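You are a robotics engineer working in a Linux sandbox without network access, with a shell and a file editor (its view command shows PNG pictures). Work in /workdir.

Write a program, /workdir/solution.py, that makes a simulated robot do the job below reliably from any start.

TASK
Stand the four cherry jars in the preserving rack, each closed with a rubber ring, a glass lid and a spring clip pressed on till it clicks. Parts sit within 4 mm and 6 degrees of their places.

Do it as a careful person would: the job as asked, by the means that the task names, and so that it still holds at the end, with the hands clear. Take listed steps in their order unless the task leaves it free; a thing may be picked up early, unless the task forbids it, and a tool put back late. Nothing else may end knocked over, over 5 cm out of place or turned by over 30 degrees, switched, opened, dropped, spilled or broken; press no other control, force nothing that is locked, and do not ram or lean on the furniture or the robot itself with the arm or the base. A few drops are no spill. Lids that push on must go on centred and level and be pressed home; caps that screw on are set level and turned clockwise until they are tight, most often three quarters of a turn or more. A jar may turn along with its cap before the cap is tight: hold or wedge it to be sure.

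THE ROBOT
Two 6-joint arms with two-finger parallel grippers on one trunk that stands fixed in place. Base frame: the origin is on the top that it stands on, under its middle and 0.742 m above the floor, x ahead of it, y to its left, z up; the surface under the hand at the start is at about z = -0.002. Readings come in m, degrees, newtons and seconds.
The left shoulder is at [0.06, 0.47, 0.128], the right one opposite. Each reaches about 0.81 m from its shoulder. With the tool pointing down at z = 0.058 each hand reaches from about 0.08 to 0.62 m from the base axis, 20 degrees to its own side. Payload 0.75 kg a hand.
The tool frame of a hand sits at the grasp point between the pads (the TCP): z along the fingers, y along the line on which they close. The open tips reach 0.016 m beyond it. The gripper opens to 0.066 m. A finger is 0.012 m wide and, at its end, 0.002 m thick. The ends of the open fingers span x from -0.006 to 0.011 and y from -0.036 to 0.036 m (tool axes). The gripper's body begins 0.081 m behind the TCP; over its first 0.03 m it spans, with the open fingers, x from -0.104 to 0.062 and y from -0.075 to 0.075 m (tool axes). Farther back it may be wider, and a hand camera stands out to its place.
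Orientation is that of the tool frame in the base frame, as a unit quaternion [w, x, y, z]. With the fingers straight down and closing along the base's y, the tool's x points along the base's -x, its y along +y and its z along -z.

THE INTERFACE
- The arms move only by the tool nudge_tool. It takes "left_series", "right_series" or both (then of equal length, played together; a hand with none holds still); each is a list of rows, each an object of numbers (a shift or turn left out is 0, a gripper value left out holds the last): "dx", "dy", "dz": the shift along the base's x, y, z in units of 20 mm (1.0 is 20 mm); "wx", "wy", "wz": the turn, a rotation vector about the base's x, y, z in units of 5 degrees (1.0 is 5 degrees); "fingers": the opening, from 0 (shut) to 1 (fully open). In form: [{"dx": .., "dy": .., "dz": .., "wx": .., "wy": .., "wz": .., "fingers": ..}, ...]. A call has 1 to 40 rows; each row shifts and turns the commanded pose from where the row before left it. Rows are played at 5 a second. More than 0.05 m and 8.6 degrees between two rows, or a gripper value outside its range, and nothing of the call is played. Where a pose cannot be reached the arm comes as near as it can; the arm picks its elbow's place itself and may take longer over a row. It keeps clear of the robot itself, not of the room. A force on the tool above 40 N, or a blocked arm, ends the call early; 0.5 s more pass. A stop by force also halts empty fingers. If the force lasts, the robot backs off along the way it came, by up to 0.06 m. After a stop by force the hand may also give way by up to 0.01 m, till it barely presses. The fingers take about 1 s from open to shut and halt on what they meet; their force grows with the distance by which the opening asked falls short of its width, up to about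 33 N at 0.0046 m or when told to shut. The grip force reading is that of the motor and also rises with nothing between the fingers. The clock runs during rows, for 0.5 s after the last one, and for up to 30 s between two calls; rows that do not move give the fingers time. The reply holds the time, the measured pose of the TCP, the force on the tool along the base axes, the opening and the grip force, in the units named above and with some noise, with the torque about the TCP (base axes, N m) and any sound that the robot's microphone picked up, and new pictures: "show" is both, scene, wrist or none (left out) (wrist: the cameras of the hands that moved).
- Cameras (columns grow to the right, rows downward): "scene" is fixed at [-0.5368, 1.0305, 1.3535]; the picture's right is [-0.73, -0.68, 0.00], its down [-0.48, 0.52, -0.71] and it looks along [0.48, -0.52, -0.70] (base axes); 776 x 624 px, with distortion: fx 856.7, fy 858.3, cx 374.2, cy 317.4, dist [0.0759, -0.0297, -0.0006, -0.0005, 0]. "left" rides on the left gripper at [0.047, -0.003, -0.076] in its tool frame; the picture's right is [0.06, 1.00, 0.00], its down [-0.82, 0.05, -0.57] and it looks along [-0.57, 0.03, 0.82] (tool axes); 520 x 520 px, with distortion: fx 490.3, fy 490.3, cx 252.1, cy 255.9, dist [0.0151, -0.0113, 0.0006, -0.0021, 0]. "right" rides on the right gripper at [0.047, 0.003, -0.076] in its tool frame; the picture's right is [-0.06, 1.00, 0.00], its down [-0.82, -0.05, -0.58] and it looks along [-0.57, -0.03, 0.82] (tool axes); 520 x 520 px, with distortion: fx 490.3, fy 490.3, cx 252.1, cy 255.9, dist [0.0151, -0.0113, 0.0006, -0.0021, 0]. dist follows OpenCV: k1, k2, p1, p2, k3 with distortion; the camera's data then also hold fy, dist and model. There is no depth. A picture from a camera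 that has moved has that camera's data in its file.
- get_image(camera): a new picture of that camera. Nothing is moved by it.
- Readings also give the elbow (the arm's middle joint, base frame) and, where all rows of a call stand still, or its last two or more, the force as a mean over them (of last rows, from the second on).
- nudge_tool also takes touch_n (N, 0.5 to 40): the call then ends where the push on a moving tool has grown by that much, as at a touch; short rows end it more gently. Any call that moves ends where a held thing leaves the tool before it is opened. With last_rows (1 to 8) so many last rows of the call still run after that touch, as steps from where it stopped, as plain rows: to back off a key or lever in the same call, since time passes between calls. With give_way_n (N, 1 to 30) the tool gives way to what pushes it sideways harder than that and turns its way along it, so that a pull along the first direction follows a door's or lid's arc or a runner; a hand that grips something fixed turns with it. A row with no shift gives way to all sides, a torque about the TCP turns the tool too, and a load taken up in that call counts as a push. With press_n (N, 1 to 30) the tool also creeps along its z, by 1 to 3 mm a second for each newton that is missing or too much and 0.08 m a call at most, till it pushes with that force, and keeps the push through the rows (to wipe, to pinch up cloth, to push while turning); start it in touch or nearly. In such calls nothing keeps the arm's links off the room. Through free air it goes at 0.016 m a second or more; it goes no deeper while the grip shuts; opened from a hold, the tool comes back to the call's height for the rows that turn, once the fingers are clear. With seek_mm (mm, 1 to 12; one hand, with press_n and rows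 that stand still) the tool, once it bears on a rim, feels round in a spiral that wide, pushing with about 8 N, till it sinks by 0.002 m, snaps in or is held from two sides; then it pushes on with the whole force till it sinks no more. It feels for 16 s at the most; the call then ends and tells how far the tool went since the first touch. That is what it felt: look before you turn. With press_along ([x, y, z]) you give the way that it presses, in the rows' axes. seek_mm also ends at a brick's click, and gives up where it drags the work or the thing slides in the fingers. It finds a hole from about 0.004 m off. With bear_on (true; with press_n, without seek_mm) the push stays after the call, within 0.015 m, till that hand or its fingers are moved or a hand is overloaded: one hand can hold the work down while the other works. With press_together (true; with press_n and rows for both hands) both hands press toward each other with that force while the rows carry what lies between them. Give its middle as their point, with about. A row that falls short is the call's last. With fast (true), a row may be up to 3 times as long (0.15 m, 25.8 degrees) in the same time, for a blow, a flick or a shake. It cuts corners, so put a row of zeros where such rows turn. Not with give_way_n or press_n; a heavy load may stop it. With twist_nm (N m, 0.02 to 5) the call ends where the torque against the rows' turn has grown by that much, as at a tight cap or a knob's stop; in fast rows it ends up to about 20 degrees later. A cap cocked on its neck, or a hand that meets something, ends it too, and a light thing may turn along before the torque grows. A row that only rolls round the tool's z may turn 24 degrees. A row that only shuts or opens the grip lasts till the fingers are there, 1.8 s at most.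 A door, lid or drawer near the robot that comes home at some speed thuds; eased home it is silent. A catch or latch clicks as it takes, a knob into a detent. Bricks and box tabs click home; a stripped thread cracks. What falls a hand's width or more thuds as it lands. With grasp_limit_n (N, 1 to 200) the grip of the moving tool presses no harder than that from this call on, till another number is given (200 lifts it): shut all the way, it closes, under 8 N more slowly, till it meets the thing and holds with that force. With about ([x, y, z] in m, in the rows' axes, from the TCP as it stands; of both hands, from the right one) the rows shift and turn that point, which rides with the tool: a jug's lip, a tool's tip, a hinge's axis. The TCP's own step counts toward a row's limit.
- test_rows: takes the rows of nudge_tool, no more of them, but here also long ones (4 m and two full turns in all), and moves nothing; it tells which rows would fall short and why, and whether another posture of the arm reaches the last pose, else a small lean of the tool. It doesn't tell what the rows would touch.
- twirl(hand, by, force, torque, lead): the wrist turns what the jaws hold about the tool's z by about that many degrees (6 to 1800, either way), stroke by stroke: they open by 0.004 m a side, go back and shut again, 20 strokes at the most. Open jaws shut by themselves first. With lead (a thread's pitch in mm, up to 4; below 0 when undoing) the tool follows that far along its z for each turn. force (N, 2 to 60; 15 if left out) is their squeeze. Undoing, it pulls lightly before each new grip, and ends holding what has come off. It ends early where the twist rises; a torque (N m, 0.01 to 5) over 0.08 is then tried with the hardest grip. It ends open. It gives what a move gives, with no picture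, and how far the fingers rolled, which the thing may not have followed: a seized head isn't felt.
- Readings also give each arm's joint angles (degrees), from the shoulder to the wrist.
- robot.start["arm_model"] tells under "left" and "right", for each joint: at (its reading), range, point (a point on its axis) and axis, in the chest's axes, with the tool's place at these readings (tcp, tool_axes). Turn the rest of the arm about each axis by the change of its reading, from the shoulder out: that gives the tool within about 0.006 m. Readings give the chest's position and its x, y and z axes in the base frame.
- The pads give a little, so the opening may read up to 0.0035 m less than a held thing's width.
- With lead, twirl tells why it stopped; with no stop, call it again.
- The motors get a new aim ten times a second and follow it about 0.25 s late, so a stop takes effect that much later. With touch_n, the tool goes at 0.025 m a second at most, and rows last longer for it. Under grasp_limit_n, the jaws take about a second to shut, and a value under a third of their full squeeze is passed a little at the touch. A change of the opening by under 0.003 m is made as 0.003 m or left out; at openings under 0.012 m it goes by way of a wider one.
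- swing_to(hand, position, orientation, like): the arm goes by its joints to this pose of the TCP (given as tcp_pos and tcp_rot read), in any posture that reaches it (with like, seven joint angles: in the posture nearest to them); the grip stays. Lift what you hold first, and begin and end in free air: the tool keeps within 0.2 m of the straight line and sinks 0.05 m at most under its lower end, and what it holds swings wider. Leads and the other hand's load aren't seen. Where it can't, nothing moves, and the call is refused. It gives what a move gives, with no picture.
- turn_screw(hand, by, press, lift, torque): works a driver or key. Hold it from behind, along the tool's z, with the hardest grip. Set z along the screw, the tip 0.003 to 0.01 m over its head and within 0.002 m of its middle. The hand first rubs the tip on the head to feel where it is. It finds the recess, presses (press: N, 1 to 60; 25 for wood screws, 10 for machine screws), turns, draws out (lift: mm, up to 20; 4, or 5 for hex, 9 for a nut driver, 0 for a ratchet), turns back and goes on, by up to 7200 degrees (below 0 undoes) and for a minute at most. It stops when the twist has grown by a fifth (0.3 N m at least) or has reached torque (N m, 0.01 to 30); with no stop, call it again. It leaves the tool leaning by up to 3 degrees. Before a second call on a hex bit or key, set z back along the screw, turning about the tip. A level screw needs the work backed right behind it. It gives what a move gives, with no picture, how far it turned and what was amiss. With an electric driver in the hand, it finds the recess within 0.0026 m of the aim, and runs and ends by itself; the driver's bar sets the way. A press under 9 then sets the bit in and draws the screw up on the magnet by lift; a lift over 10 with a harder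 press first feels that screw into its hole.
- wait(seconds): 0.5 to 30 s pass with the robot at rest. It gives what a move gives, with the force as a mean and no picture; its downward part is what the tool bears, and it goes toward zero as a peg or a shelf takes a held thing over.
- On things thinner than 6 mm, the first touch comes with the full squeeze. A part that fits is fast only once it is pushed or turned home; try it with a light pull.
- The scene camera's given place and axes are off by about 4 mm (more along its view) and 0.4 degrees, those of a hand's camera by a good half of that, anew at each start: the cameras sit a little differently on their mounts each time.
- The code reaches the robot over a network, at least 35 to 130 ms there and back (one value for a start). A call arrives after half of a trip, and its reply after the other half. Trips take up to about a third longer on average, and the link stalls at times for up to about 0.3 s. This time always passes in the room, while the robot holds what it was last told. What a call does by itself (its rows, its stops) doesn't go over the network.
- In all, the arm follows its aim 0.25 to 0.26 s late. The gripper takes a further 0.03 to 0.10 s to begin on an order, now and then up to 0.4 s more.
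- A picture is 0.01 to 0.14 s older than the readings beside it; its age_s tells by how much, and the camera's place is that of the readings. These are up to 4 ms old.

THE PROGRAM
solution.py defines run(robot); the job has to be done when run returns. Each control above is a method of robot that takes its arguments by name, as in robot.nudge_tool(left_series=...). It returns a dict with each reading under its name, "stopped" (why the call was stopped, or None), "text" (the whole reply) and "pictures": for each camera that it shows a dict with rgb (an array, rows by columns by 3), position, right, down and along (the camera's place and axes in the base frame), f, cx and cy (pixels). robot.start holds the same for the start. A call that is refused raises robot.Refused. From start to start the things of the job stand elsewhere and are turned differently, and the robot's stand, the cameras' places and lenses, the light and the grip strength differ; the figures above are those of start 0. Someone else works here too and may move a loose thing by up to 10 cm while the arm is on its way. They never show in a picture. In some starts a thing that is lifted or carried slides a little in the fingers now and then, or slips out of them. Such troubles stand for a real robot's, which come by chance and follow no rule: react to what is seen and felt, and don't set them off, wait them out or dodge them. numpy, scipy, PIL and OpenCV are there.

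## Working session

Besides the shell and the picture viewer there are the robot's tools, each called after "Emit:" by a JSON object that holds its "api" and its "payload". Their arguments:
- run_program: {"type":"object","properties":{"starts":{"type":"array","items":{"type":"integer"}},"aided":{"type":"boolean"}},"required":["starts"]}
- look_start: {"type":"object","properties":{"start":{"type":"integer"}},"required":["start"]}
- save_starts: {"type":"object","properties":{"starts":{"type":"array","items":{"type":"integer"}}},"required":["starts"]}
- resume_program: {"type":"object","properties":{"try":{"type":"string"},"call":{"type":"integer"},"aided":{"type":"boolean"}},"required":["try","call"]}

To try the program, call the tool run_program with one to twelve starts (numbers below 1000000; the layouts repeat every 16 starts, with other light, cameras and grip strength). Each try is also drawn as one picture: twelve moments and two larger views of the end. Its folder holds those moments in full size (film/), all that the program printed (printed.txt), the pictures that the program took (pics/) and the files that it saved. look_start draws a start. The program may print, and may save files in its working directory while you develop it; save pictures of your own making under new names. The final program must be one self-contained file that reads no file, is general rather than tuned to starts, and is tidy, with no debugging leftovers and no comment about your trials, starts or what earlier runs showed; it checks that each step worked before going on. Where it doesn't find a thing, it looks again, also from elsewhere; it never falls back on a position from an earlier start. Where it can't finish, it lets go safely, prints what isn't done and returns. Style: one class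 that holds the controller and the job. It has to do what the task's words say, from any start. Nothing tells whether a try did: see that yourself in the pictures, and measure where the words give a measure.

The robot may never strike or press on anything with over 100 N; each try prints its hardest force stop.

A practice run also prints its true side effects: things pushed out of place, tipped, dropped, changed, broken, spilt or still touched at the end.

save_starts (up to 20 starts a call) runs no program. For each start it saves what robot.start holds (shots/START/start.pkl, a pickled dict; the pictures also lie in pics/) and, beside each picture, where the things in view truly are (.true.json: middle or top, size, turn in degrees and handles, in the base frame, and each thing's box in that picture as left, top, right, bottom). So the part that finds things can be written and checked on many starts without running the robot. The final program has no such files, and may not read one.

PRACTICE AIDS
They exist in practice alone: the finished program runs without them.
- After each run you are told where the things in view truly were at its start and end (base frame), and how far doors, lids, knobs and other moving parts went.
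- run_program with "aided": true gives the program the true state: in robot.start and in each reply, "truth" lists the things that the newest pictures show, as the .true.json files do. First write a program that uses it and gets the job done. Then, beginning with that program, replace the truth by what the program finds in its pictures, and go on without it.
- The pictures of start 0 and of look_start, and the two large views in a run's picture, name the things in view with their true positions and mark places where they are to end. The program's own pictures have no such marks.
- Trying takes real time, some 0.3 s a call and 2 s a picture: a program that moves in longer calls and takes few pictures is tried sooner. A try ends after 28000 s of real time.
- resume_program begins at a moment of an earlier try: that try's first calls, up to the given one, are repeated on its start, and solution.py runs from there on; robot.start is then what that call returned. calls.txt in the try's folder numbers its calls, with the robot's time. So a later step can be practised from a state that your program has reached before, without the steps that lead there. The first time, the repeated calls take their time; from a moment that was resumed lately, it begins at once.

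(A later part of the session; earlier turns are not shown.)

View /workdir/tmp/sc0.png

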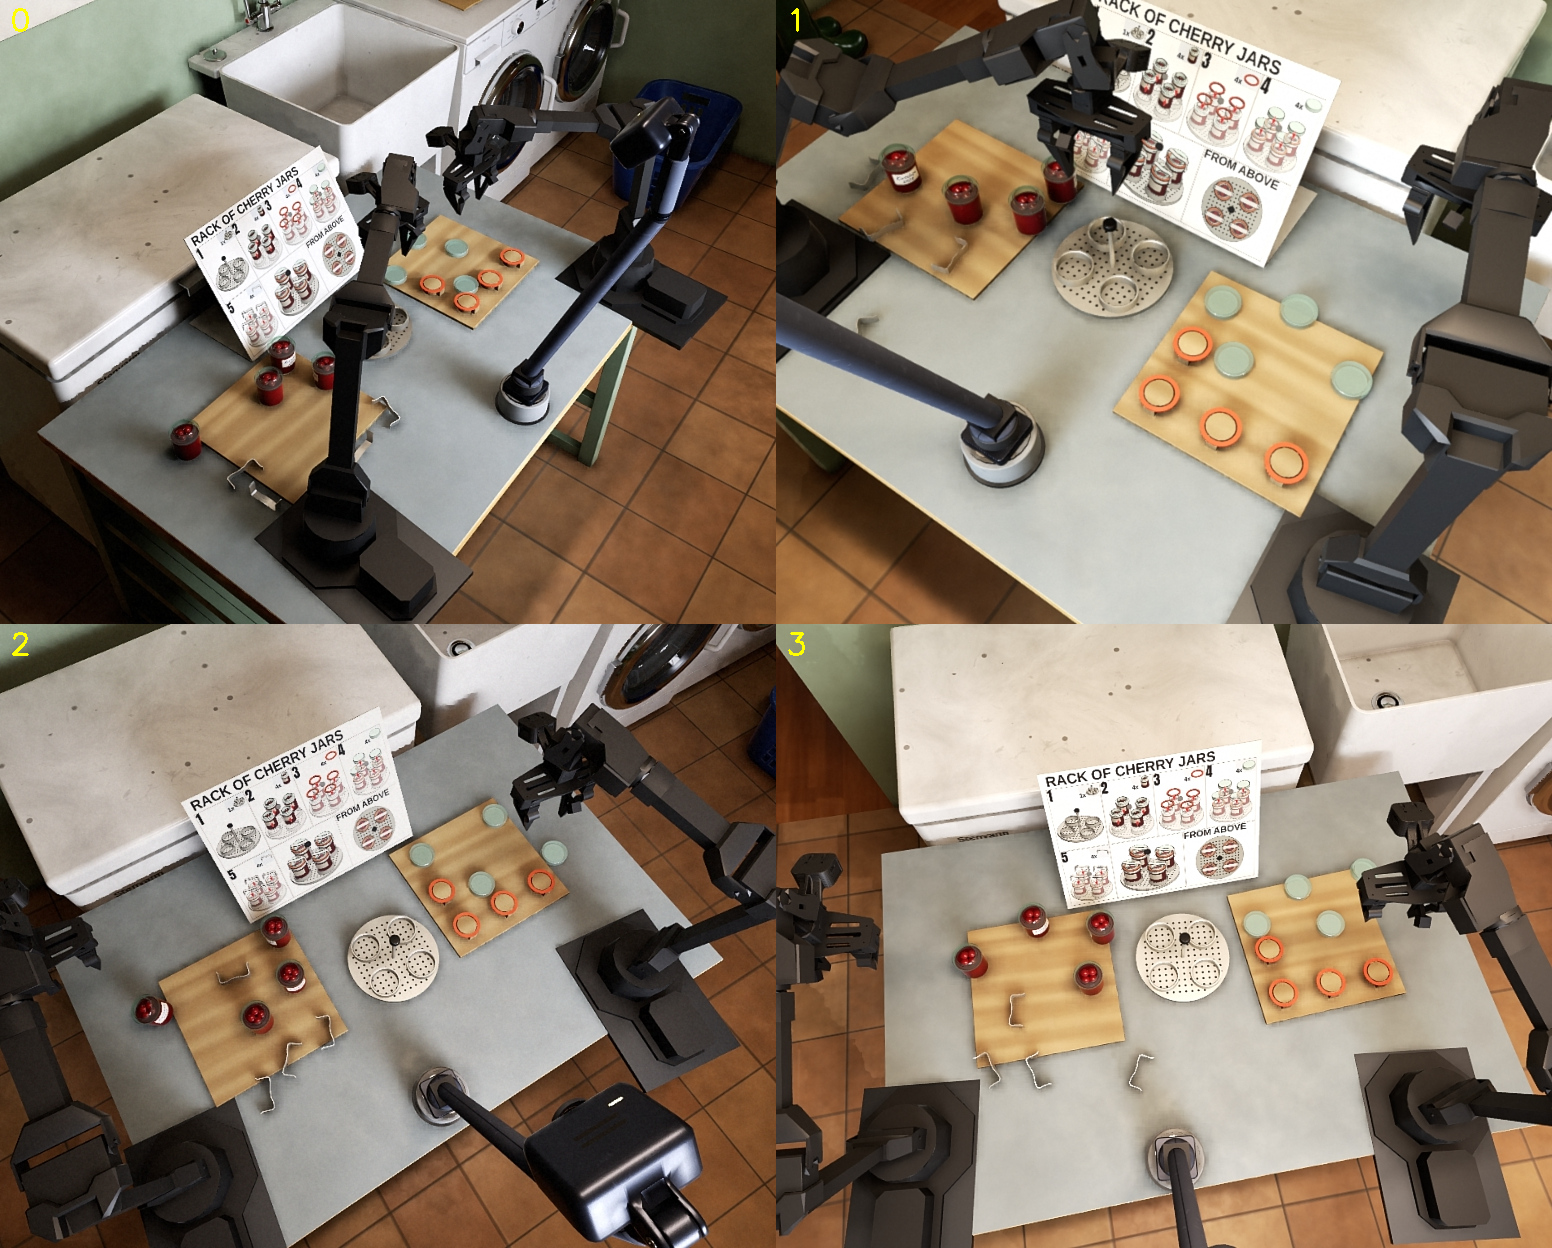

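View /workdir/tmp/sc1.png

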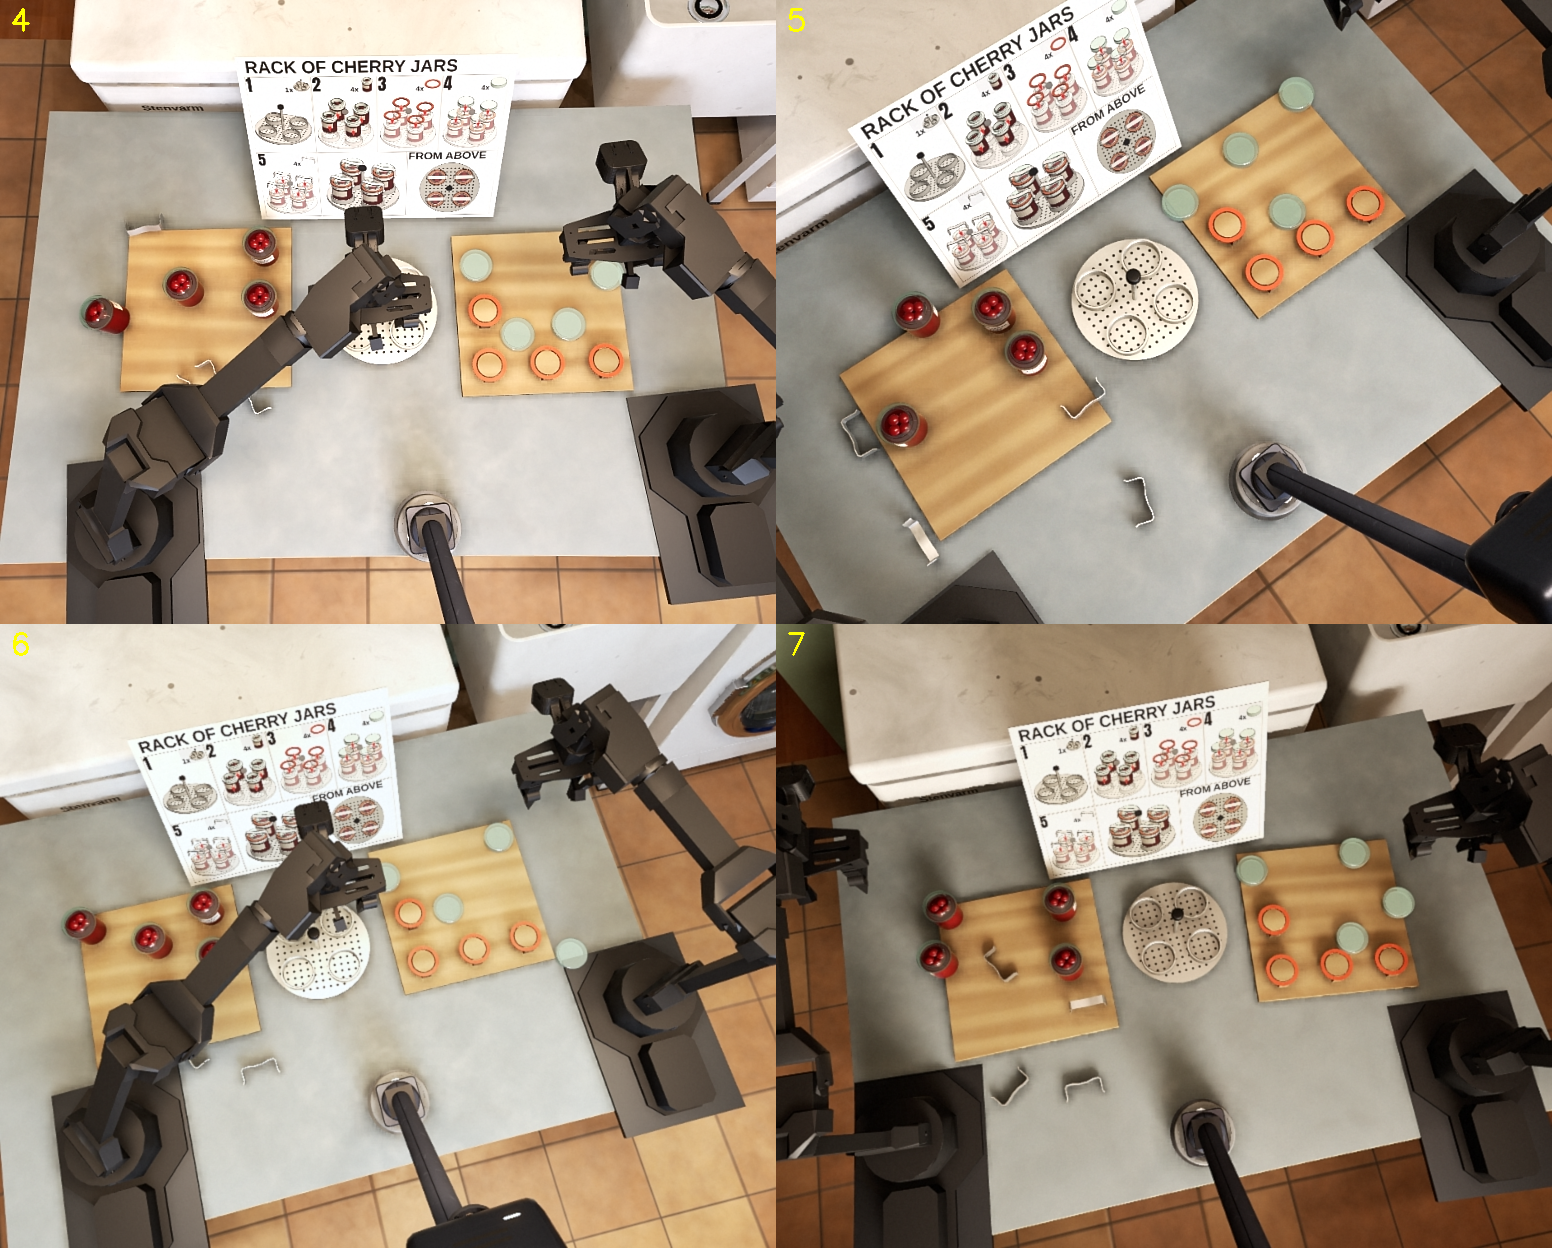

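View /workdir/tmp/sc2.png

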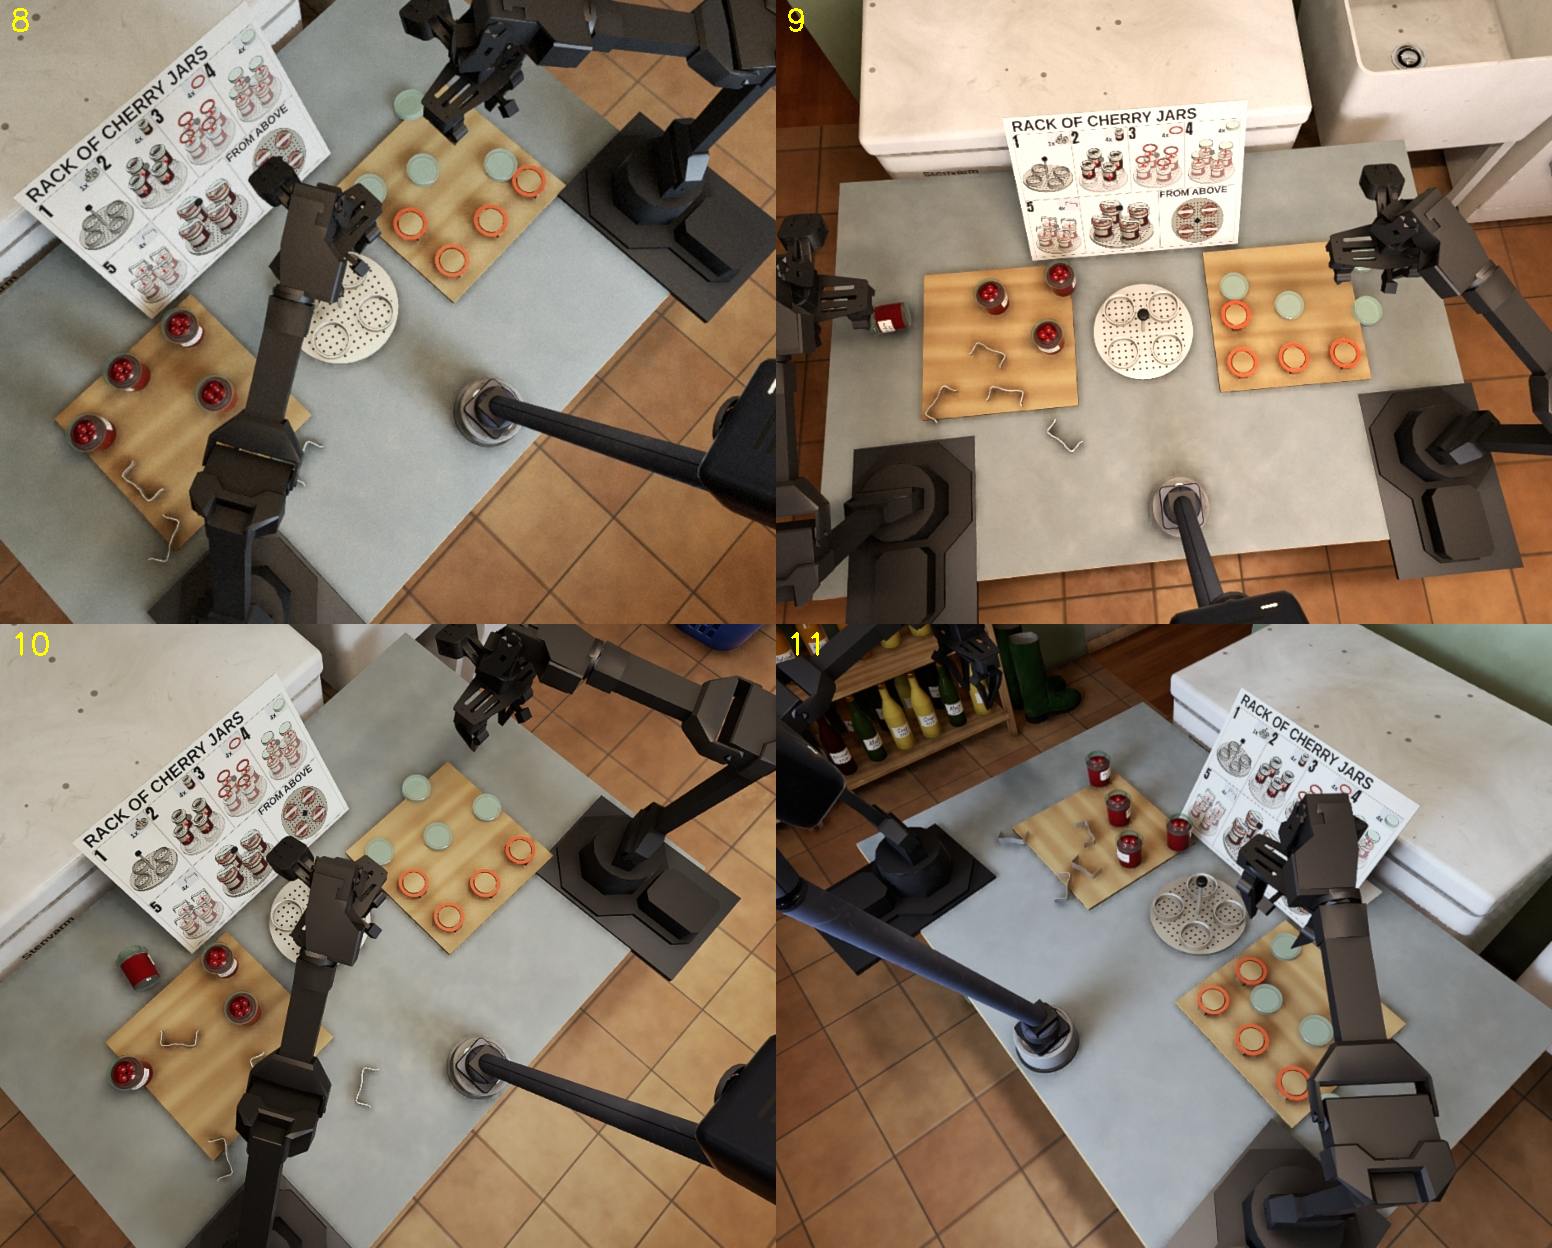

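View /workdir/tmp/sc3.png

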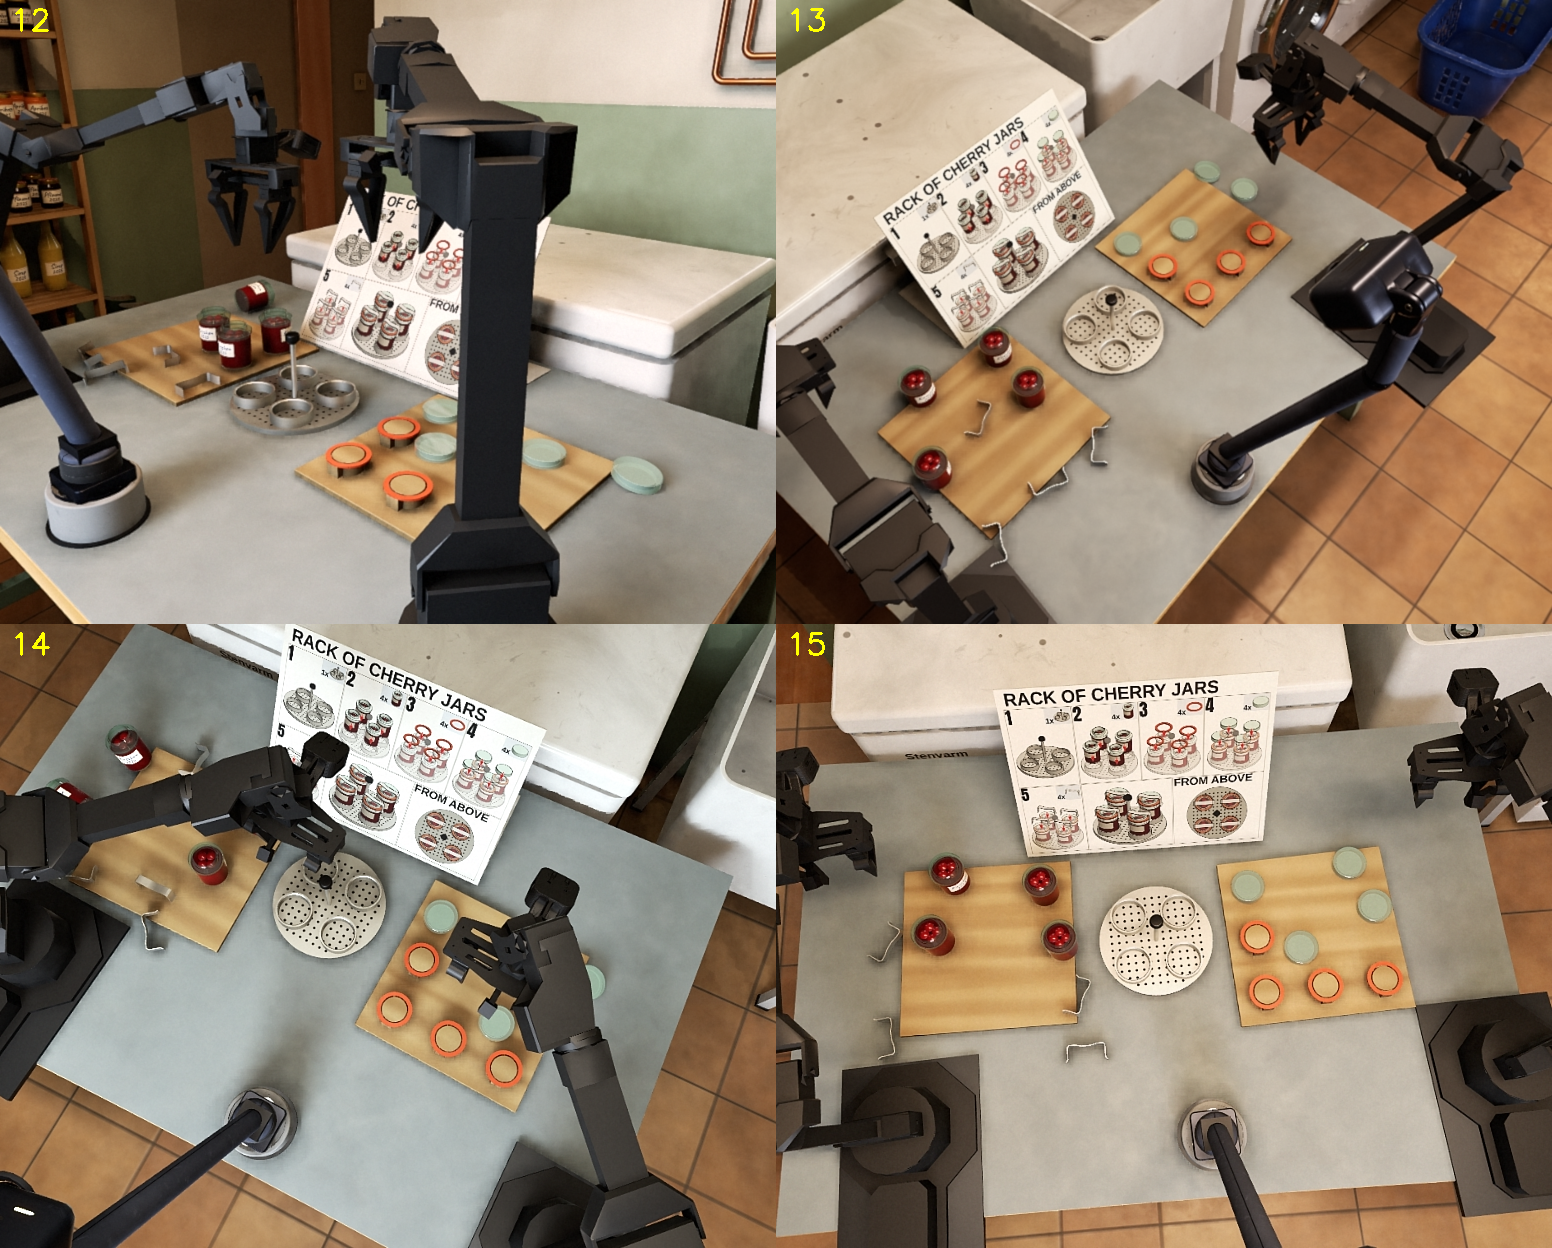

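```bash
cd /workdir; mkdir -p exp; cat > exp/base.py <<'E'
import numpy as np, pickle, time, os, sys
from scipy.spatial.transform import Rotation as Rot
np.set_printoptions(precision=4, suppress=True, linewidth=160)
DOWN = np.diag([-1.,1,-1])
def Rq(q): return Rot.from_quat([q[1],q[2],q[3],q[0]]).as_matrix()
def rv(v): return Rot.from_rotvec(np.radians(v)).as_matrix()
def ori(yaw=0,pitch=0,roll=0):
    return rv([0,0,yaw])@rv([0,pitch,0])@rv([roll,0,0])@DOWN
class B:
    def __init__(s,robot):
        s.r=robot; s.last=robot.start; s.log=[]
        s.cmd={h:(np.array(s.last[h+'_tcp_pos']),Rq(s.last[h+'_tcp_rot'])) for h in('left','right')}
    def pos(s,h): return np.array(s.last[h+'_tcp_pos'])
    def rot(s,h): return Rq(s.last[h+'_tcp_rot'])
    def note(s,tag,h):
        o=s.last
        s.log.append((tag,h,{k:v for k,v in o.items()},s.cmd[h]))
        e=np.degrees(Rot.from_matrix(s.rot(h)@s.cmd[h][1].T).as_rotvec())
        extra=[l for l in o['text'].split('\n') if not l.startswith(('left_','right_','chest','time'))]
        print(tag,h,'t',o['time'],'pos',s.pos(h),'err',np.round((s.pos(h)-s.cmd[h][0])*1000,1),np.round(e,1),'F',o[h+'_contact_force'],'gap',o[h+'_finger_gap'],o[h+'_finger_force'],o['stopped'],extra)
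    def move(s,h,p,R=None,f=None,step=0.03,tag='move',hold=0,**kw):
        p0,R0=s.cmd[h]; p=np.array(p,float)
        if R is None: R=R0
        w=np.degrees(Rot.from_matrix(R@R0.T).as_rotvec()); d=p-p0
        n=int(max(1,np.ceil(np.linalg.norm(d)/step),np.ceil(np.linalg.norm(w)/8)))
        row=dict(zip(['dx','dy','dz','wx','wy','wz'],map(float,np.r_[d/n/0.02,w/n/5])))
        if f is not None: row['fingers']=f
        s.last=s.r.nudge_tool(**{h+'_series':[row]*n+[{'dx':0}]*hold},**kw)
        s.cmd[h]=(p,R); s.note(tag,h); return s.last
    def pic(s,c,tag='pic'):
        o=s.r.get_image(camera=c)
        s.log.append((tag,c,dict(o),s.cmd.get(c)))
        return o
    def save(s):
        pickle.dump(s.log,open('log.pkl','wb'))
E
cat exp/base.py > solution.py; cat >> solution.py <<'E'
def run(robot):
    b=B(robot); t0=time.time()
    h='left'
    b.move(h,[0.35,0.3,0.25],ori()); print(b.last['text'])
    b.move(h,[0.35,0.3,0.25],tag='zero')
    b.move(h,[0.35,0.3,0.25],tag='zero')
    for ax in range(3):
        for sg in [1]*6+[-1]*8:
            p=b.cmd[h][0].copy(); p[ax]+=0.001*sg
            b.move(h,p,tag=f'ax{ax}{sg:+d}')
    print('real',time.time()-t0)
    b.move(h,[0.34,0.0,0.22],ori(0,35)); o=b.pic(h); print(o.keys(), o['text'])
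    b.move(h,[0.33,0.0,0.14],ori(0,0)); b.pic(h)
    b.move(h,[0.315,0.193,0.14],ori(0,0)); b.pic(h)
    b.move(h,[0.315,0.193,0.11],ori(0,0)); b.pic(h)
    b.move(h,[0.24,0.168,0.11],ori(0,0)); 
    b.move(h,[0.24,0.168,0.07],ori(0,0)); b.pic(h)
    b.move(h,[0.19,0.18,0.06],ori(0,-40)); b.pic(h)
    b.move(h,[0.10,0.19,0.06],ori(0,0)); b.pic(h)
    b.move(h,[0.10,0.19,0.06],ori(0,35)); b.pic(h)
    b.move(h,[0.12,0.25,0.2],ori(0,35)); b.pic(h)
    b.move(h,[0.35,0.1,0.25],ori(0,-25)); b.pic(h)
    b.move(h,[0.44,0.02,0.17],ori(0,-20)); b.pic(h)
    b.move(h,[0.35,0.35,0.25],ori(0,0));
    h='right'
    b.move(h,[0.254,-0.185,0.07],ori(0,0)); b.pic(h)
    b.move(h,[0.19,-0.185,0.06],ori(0,-40)); b.pic(h)
    b.move(h,[0.3,-0.25,0.15],ori(0,0));
    b.move(h,[0.462,-0.367,0.06],ori(0,0)); b.pic(h)
    b.move(h,[0.41,-0.367,0.08],ori(0,-30)); b.pic(h)
    print('real',time.time()-t0)
    b.save()
E
```

```text
(no output)
```

Emit:
{"api": "run_program", "payload": {"starts": [7], "aided": true}}

```text
start 7: the program ran to its end; ended at 74 s after 78 calls; force stops 0; side effects: none; picture: runs/003_start7/film.png
truly, at the start (base frame, m): preserving rack middle [0.357, -0.008, 0.056], turned -83.0 degrees; cherry jar middle [0.428, 0.193, 0.043], turned 15.0 degrees; rubber ring middle [0.254, -0.185, 0.024], turned -92.0 degrees; glass lid middle [0.462, -0.367, 0.013], turned -4.0 degrees; cherry jar middle [0.352, 0.416, 0.043], turned -162.0 degrees; rubber ring middle [0.25, -0.283, 0.024], turned -92.0 degrees; glass lid middle [0.353, -0.424, 0.013], turned 35.0 degrees; cherry jar middle [0.442, 0.402, 0.043], turned 171.0 degrees; rubber ring middle [0.246, -0.381, 0.024], turned -92.0 degrees; glass lid middle [0.454, -0.17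, 0.013], turned 24.0 degrees; cherry jar middle [0.315, 0.193, 0.043], turned 93.0 degrees; rubber ring middle [0.349, -0.189, 0.024], turned -92.0 degrees; glass lid middle [0.298, -0.325, 0.013], turned 153.0 degrees; spring clip middle [0.12, 0.314, 0.006], turned -48.0 degrees; spring clip middle [0.098, 0.19, 0.006], turned 96.0 degrees; spring clip middle [0.243, 0.168, 0.021], turned -86.0 degrees
truly, at the end (base frame, m): preserving rack middle [0.357, -0.008, 0.056], turned -83.0 degrees; cherry jar middle [0.428, 0.193, 0.043], turned 15.0 degrees; rubber ring middle [0.254, -0.185, 0.024], turned -92.0 degrees; glass lid middle [0.462, -0.367, 0.013], turned -4.0 degrees; cherry jar middle [0.352, 0.416, 0.043], turned -162.0 degrees; rubber ring middle [0.25, -0.283, 0.024], turned -92.0 degrees; glass lid middle [0.353, -0.424, 0.013], turned 35.0 degrees; cherry jar middle [0.442, 0.402, 0.043], turned 171.0 degrees; rubber ring middle [0.246, -0.381, 0.024], turned -92.0 degrees; glass lid middle [0.454, -0.17, 0.013], turned 24.0 degrees; cherry jar middle [0.315, 0.193, 0.043], turned 93.0 degrees; rubber ring middle [0.349, -0.189, 0.024], turned -92.0 degrees; glass lid middle [0.298, -0.325, 0.013], turned 153.0 degrees; spring clip middle [0.12, 0.314, 0.006], turned -48.0 degrees; spring clip middle [0.098, 0.19, 0.006], turned 96.0 degrees; spring clip middle [0.243, 0.168, 0.021], turned -86.0 degrees
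2551 0.0817] err [ 1.3 87.1 11.7] [ -0.2 -11.    0.2] F [0.0, 0.7, 0.4] gap 0.0661 0.0 None ["left joints allow a turn about the tool's z of: [230.0, -110.0]"]
move left t 50.0 pos [0.191  0.2651 0.0698] err [ 1.  85.1  9.8] [ -0.3 -10.2   0.5] F [-0.3, 0.1, 1.2] gap 0.0661 0.0 None ["left joints allow a turn about the tool's z of: [310.0, -30.0]"]
move left t 51.9 pos [0.0999 0.2802 0.0638] err [-0.1 90.2  3.8] [  1.6 -11.5  -0.2] F [-0.3, -0.4, -1.6] gap 0.0661 0.0 None ["left joints allow a turn about the tool's z of: [270.0, -70.0]"]
move left t 53.6 pos [0.0991 0.2784 0.0691] err [-0.9 88.4  9.1] [  0.  -11.8  -0.3] F [-1.0, 3.2, -0.8] gap 0.0661 0.1 None ["left joints allow a turn about the tool's z of: [220.0, -120.0]"]
move left t 55.6 pos [0.119  0.3329 0.2012] err [-1.  82.9  1.2] [  0.8 -10.   -0.1] F [0.0, -0.4, -0.7] gap 0.0661 0.1 None ["left joints allow a turn about the tool's z of: [220.0, -130.0]"]
move left t 58.4 pos [0.344  0.1899 0.2552] err [-6.  89.9  5.2] [  0.6 -10.   -0.1] F [-0.5, 3.4, -0.7] gap 0.0661 0.0 None ["left joints allow a turn about the tool's z of: [240.0, -110.0]"]
move left t 60.1 pos [0.4354 0.1114 0.175 ] err [-4.6 91.4  5. ] [  0.7 -10.5  -0.2] F [-2.5, 2.7, -0.8] gap 0.0661 0.1 None ["left joints allow a turn about the tool's z of: [230.0, -110.0]"]
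move left t 63.4 pos [0.3529 0.4342 0.2496] err [ 2.9 84.2 -0.4] [ 0.1 -9.6  0.1] F [1.6, -0.6, 0.3] gap 0.0661 0.1 None ["left joints allow a turn about the tool's z of: [180.0, -160.0]"]
move right t 66.2 pos [ 0.2533 -0.1871  0.0725] err [-0.7 -2.1  2.5] [ 0.  -0.5 -0.1] F [-0.1, 0.0, 0.8] gap 0.0661 0.0 None ["right joints allow a turn about the tool's z of: [120.0, -230.0]"]
move right t 68.0 pos [ 0.1895 -0.1843  0.0623] err [-0.5  0.7  2.3] [ 0.8  0.1 -0.2] F [1.0, 0.3, 1.3] gap 0.0661 0.0 None ["right joints allow a turn about the tool's z of: [50.0, -290.0]"]
move right t 69.9 pos [ 0.2962 -0.2522  0.1511] err [-3.8 -2.2  1.1] [-0.2 -0.8  0.2] F [-2.1, -1.6, -1.0] gap 0.0661 0.1 None ["right joints allow a turn about the tool's z of: [130.0, -210.0]"]
move right t 72.1 pos [ 0.4551 -0.3664  0.0617] err [-6.9  0.6  1.7] [-0.1  0.2  0.2] F [-3.4, -0.6, -0.4] gap 0.0661 0.1 None ["right joints allow a turn about the tool's z of: [160.0, -190.0]"]
move right t 73.7 pos [ 0.4085 -0.3672  0.0745] err [-1.5 -0.2 -5.5] [-0.2  1.6 -0.5] F [2.8, 0.8, -0.8] gap 0.0661 0.1 None ["right joints allow a turn about the tool's z of: [130.0, -210.0]"]
real 54.22904872894287
```

```bash
cd /workdir; ls runs/003_start7 runs/003_start7/pics; sed 's/\["left joints allow.*\]"\]$//' runs/003_start7/printed.txt | cut -c1-400 | head -72; head -5 runs/003_start7/calls.txt
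```

```text
runs/003_start7:
calls.txt
film
film.png
log.pkl
pics
printed.txt
solution.py

runs/003_start7/pics:
000_left.json
000_left.png
000_right.json
000_right.png
000_scene.json
000_scene.png
054_left.json
054_left.png
056_left.json
056_left.png
058_left.json
058_left.png
061_left.json
061_left.png
064_left.json
064_left.png
066_left.json
066_left.png
069_left.json
069_left.png
071_left.json
071_left.png
073_left.json
073_left.png
076_left.json
076_left.png
078_left.json
078_left.png
082_right.json
082_right.png
084_right.json
084_right.png
088_right.json
088_right.png
090_right.json
090_right.png
move left t 2.0 pos [0.3498 0.304  0.2518] err [-0.2  4.   1.8] [ 0.5 -0.2 -0.1] F [0.9, -0.7, 1.0] gap 0.0661 0.0 None 
time: 2.0
left_tcp_pos: [0.3498, 0.304, 0.2518]
left_tcp_rot: [0.002, 0.001, 1.0, 0.004]
left_contact_force: [0.9, -0.7, 1.0]
left_moment: [0.06, 0.06, -0.04]
left_finger_gap: 0.0661
left_finger_force: 0.0
left_joint angles: [30.0, -4.7, 0.0, 90.9, -0.4, 93.9, 29.9]
left_elbow: [0.0901, 0.4531, 0.4317]
right_tcp_pos: [0.3394, -0.3658, 0.3038]
right_tcp_rot: [-0.003, 0.0, 1.0, -0.002]
right_contact_force: [1.5, 0.3, 1.7]
right_moment: [-0.02, 0.06, 0.0]
right_finger_gap: 0.0661
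right_finger_force: 0.1
right_joint angles: [20.5, -9.7, 0.0, 86.3, -0.1, 103.8, 20.5]
right_elbow: [0.0671, -0.4669, 0.434]
left joints allow a turn about the tool's z of: [200.0, -140.0]
chest position: [-0.0001, 0.0, 0.1281]
chest axes: [[1.0, 0.0, 0.0], [0.0, 1.0, 0.0], [0.0, 0.0, 1.0]]
zero left t 2.8 pos [0.3493 0.303  0.2521] err [-0.7  3.   2.1] [ 0.2 -0.2 -0.2] F [0.9, -0.4, 0.9] gap 0.0661 0.1 None 
zero left t 3.6 pos [0.3493 0.303  0.2521] err [-0.7  3.   2.1] [ 0.2 -0.2 -0.2] F [0.7, -0.5, 1.7] gap 0.0661 0.1 None 
ax0+1 left t 4.5 pos [0.3494 0.303  0.2521] err [-1.6  3.   2.1] [ 0.2 -0.2 -0.2] F [0.8, 0.4, 1.0] gap 0.0661 0.0 None 
ax0+1 left t 5.3 pos [0.3498 0.3022 0.2522] err [-2.2  2.2  2.2] [ 0.2 -0.5 -0.2] F [-0.1, 0.6, 0.1] gap 0.0661 0.2 None 
ax0+1 left t 6.1 pos [0.3498 0.3021 0.2521] err [-3.2  2.1  2.1] [ 0.3 -0.3 -0.2] F [-2.3, 1.2, -1.5] gap 0.0661 0.2 None 
ax0+1 left t 6.9 pos [0.3497 0.3022 0.2511] err [-4.3  2.2  1.1] [ 0.3 -0.2 -0.2] F [-2.3, 0.5, -0.5] gap 0.0661 0.0 None 
ax0+1 left t 7.8 pos [0.3499 0.3021 0.251 ] err [-5.1  2.1  1. ] [ 0.3 -0.2 -0.2] F [-1.7, 2.2, -1.2] gap 0.0661 0.0 None 
ax0+1 left t 8.6 pos [0.3509 0.3013 0.251 ] err [-5.1  1.3  1. ] [ 0.3 -0.3 -0.2] F [-2.1, 1.3, -1.4] gap 0.0661 0.1 None 
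ax0-1 left t 9.4 pos [0.3512 0.3011 0.2508] err [-3.8  1.1  0.8] [ 0.3 -0.3 -0.2] F [-1.3, 0.6, -1.1] gap 0.0661 0.1 None 
ax0-1 left t 10.2 pos [0.3512 0.3011 0.2508] err [-2.8  1.1  0.8] [ 0.3 -0.3 -0.2] F [-1.2, 1.1, -0.2] gap 0.0661 0.1 None 
ax0-1 left t 11.1 pos [0.3512 0.301  0.2508] err [-1.8  1.   0.8] [ 0.3 -0.3 -0.2] F [0.1, 0.0, 0.5] gap 0.0661 0.0 None 
ax0-1 left t 11.9 pos [0.3512 0.3011 0.2507] err [-0.8  1.1  0.7] [ 0.3 -0.3 -0.2] F [2.0, -0.3, 1.3] gap 0.0661 0.1 None 
ax0-1 left t 12.7 pos [0.3506 0.3008 0.2498] err [-0.4  0.8 -0.2] [ 0.5 -0.1 -0.2] F [2.1, -0.2, 1.0] gap 0.0661 0.0 None 
ax0-1 left t 13.5 pos [0.35   0.3006 0.2496] err [ 0.   0.6 -0.4] [ 0.5 -0.1 -0.1] F [1.5, -1.1, 1.9] gap 0.0661 0.0 None 
ax0-1 left t 14.3 pos [0.3498 0.2999 0.2494] err [ 0.8 -0.1 -0.6] [ 0.5 -0.1 -0.1] F [1.0, -1.2, 0.8] gap 0.0661 0.1 None 
ax0-1 left t 15.1 pos [0.3489 0.3003 0.2472] err [ 0.9  0.3 -2.8] [ 0.6  0.2 -0.1] F [1.7, -1.4, 0.6] gap 0.0661 0.0 None 
ax1+1 left t 16.0 pos [0.3489 0.3003 0.2472] err [ 0.9 -0.7 -2.8] [ 0.6  0.2 -0.1] F [2.6, -1.4, 0.4] gap 0.0661 0.1 None 
ax1+1 left t 16.8 pos [0.3484 0.3004 0.2464] err [ 0.4 -1.6 -3.6] [ 0.7  0.3 -0.1] F [2.4, -1.6, 1.6] gap 0.0661 0.1 None 
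ax1+1 left t 17.6 pos [0.3482 0.3006 0.2455] err [ 0.2 -2.4 -4.5] [ 0.7  0.5 -0.2] F [2.4, -2.0, 1.1] gap 0.0661 0.1 None 
ax1+1 left t 18.4 pos [0.3483 0.3014 0.2452] err [ 0.3 -2.6 -4.8] [ 0.8  0.5 -0.2] F [2.6, -2.0, 1.1] gap 0.0661 0.0 None 
ax1+1 left t 19.3 pos [0.3482 0.3025 0.2445] err [ 0.2 -2.5 -5.5] [ 0.8  0.6 -0.2] F [2.2, -2.2, 2.9] gap 0.0661 0.1 None 
ax1+1 left t 20.1 pos [0.3486 0.3031 0.2443] err [ 0.6 -2.9 -5.7] [ 0.8  0.7 -0.3] F [2.9, -1.3, 2.1] gap 0.0661 0.0 None 
ax1-1 left t 20.9 pos [0.3486 0.3031 0.2443] err [ 0.6 -1.9 -5.7] [ 0.8  0.7 -0.3] F [1.8, -2.6, 2.1] gap 0.0661 0.0 None 
ax1-1 left t 21.7 pos [0.3486 0.303  0.2443] err [ 0.6 -1.  -5.7] [ 0.8  0.7 -0.3] F [2.4, -1.7, 0.8] gap 0.0661 0.1 None 
ax1-1 left t 22.5 pos [0.3486 0.303  0.2443] err [ 0.6  0.  -5.7] [ 0.8  0.7 -0.2] F [2.2, -0.8, 0.8] gap 0.0661 0.1 None 
ax1-1 left t 23.4 pos [0.3485 0.3028 0.2443] err [ 0.5  0.8 -5.7] [ 0.8  0.6 -0.2] F [-0.1, -0.6, -1.3] gap 0.0661 0.0 None 
ax1-1 left t 24.2 pos [0.3487 0.3026 0.2447] err [ 0.7  1.6 -5.3] [ 0.8  0.6 -0.2] F [-0.3, 0.4, -0.1] gap 0.0661 0.1 None 
ax1-1 left t 25.0 pos [0.3478 0.3014 0.2448] err [-0.2  1.4 -5.2] [ 0.8  0.6 -0.1] F [-0.1, 0.4, -0.9] gap 0.0661 0.0 None 
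ax1-1 left t 25.8 pos [0.3475 0.3004 0.2445] err [-0.5  1.4 -5.5] [ 0.8  0.5 -0.1] F [0.1, 0.0, -1.4] gap 0.0661 0.0 None 
ax1-1 left t 26.7 pos [0.347  0.2988 0.2452] err [-1.   0.8 -4.8] [ 0.7  0.3 -0.1] F [0.2, 0.2, -1.3] gap 0.0661 0.0 None 
ax2+1 left t 27.5 pos [0.3477 0.2981 0.2475] err [-0.3  0.1 -3.5] [ 0.6  0.2 -0.1] F [-1.1, 1.3, -0.9] gap 0.0661 0.0 None 
ax2+1 left t 28.3 pos [0.3477 0.2981 0.2479] err [-0.3  0.1 -4.1] [ 0.6  0.2 -0.1] F [-0.4, 0.6, -1.0] gap 0.0661 0.0 None 
ax2+1 left t 29.1 pos [0.3475 0.2981 0.2496] err [-0.5  0.1 -3.4] [ 0.6  0.2 -0.1] F [-1.6, 0.8, -1.0] gap 0.0661 0.0 None 
ax2+1 left t 29.9 pos [0.3473 0.2981 0.2497] err [-0.7  0.1 -4.3] [ 0.6  0.2 -0.1] F [-1.1, 0.4, -1.8] gap 0.0661 0.0 None 
ax2+1 left t 30.8 pos [0.347  0.2982 0.2505] err [-1.   0.2 -4.5] [ 0.6  0.3 -0.1] F [-0.9, 1.7, -2.0] gap 0.0661 0.2 None 
ax2+1 left t 31.6 pos [0.3473 0.2977 0.2519] err [-0.7 -0.3 -4.1] [ 0.6  0.2 -0.1] F [-0.9, 1.6, -1.2] gap 0.0661 0.1 None 
ax2-1 left t 32.4 pos [0.3473 0.2977 0.252 ] err [-0.7 -0.3 -3. ] [ 0.6  0.2 -0.1] F [0.0, 0.4, -0.2] gap 0.0661 0.1 None 
ax2-1 left t 33.2 pos [0.3473 0.2977 0.252 ] err [-0.7 -0.3 -2. ] [ 0.6  0.2 -0.1] F [1.5, -0.9, 1.8] gap 0.0661 0.0 None 
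ax2-1 left t 34.1 pos [0.3477 0.2975 0.2519] err [-0.3 -0.5 -1.1] [ 0.5  0.  -0.1] F [1.3, -0.7, 0.9] gap 0.0661 0.0 None 
ax2-1 left t 34.9 pos [0.348  0.2976 0.2512] err [ 0.  -0.4 -0.8] [ 0.5  0.  -0.1] F [1.3, -0.8, 1.7] gap 0.0661 0.1 None 
ax2-1 left t 35.7 pos [0.3481 0.2976 0.2509] err [ 0.1 -0.4 -0.1] [ 0.3  0.  -0.1] F [1.7, -0.8, 1.6] gap 0.0661 0.0 None 
ax2-1 left t 36.6 pos [0.3482 0.2975 0.2496] err [ 0.2 -0.5 -0.4] [ 0.3  0.  -0.1] F [1.7, -1.0, 1.7] gap 0.0661 0.1 None 
ax2-1 left t 37.4 pos [0.3483 0.2974 0.2481] err [ 0.3 -0.6 -0.9] [ 0.3  0.  -0.1] F [1.7, -0.7, 1.8] gap 0.0661 0.1 None 
ax2-1 left t 38.2 pos [0.3484 0.2972 0.2466] err [ 0.4 -0.8 -1.4] [ 0.3 -0.1 -0.1] F [1.9, -1.3, 2.6] gap 0.0661 0.0 None 
real 23.329047918319702
move left t 40.7 pos [0.3462 0.0804 0.2251] err [ 6.2 80.4  5.1] [ -0.8 -11.9   1. ] F [-5.2, 5.1, -3.9] gap 0.0661 0.1 None ['left hand out of reach, approached as far as the arm can: row 8 (row 8: joint 5 at its end (1 is at the shoulder); short by 0.025 m and 3.0 degrees)', "left joints allow a turn about the tool's z of: [230.0, -110.0]"]
dict_keys(['stopped', 'text', 'taken', 'truth', 'pictures']) taken
move left t 42.5 pos [0.3303 0.0849 0.1316] err [ 0.3 84.9 -8.4] [ 2.1 -9.2  0.1] F [2.6, -4.0, -0.3] gap 0.0661 0.1 None 
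move left t 44.6 pos [0.3137 0.2755 0.1416] err [-1.3 82.5  1.6] [ 1.  -9.9 -0.2] F [3.1, -1.9, 0.1] gap 0.0661 0.0 None 
move left t 45.9 pos [0.313  0.2773 0.1216] err [-2.  84.3 11.6] [ -0.2 -11.   -0.1] F [0.2, -0.6, 0.7] gap 0.0661 0.1 None 
move left t 47.2 pos [0.2437 0.2535 0.1142] err [ 3.7 85.5  4.2] [  0.8 -10.3   0. ] F [2.1, -2.5, -0.3] gap 0.0661 0.1 None 
1 2.0 s nudge_tool
2 2.8 s nudge_tool
3 3.6 s nudge_tool
4 4.5 s nudge_tool
5 5.3 s nudge_tool
```

```bash
cd /workdir; cat > tmp/mont.py <<'E'
import sys, cv2, numpy as np, os
def mont(files,out,cols=3,size=None):
    ims=[]
    for f in files:
        im=cv2.imread(f) if isinstance(f,str) else f.copy()
        if size: im=cv2.resize(im,(size,int(size*im.shape[0]/im.shape[1])),interpolation=cv2.INTER_AREA)
        if isinstance(f,str): cv2.putText(im,os.path.basename(f)[:-4],(5,18),0,0.6,(0,255,255),2)
        ims.append(im)
    H=max(i.shape[0] for i in ims); W=max(i.shape[1] for i in ims)
    rows=(len(ims)+cols-1)//cols
    o=np.zeros((rows*H,min(cols,len(ims))*W,3),np.uint8)
    for k,im in enumerate(ims):
        r,c=divmod(k,cols); o[r*H:r*H+im.shape[0],c*W:c*W+im.shape[1]]=im
    cv2.imwrite(out,o)
if __name__=='__main__':
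    mont(sys.argv[4:],sys.argv[1],int(sys.argv[2]),int(sys.argv[3]) or None)
E
P=runs/003_start7/pics; python3 tmp/mont.py tmp/m.png 3 0 $P/08*_right.png $P/090_right.png $P/078_left.png $P/069_left.png
```

```text
(no output)
```

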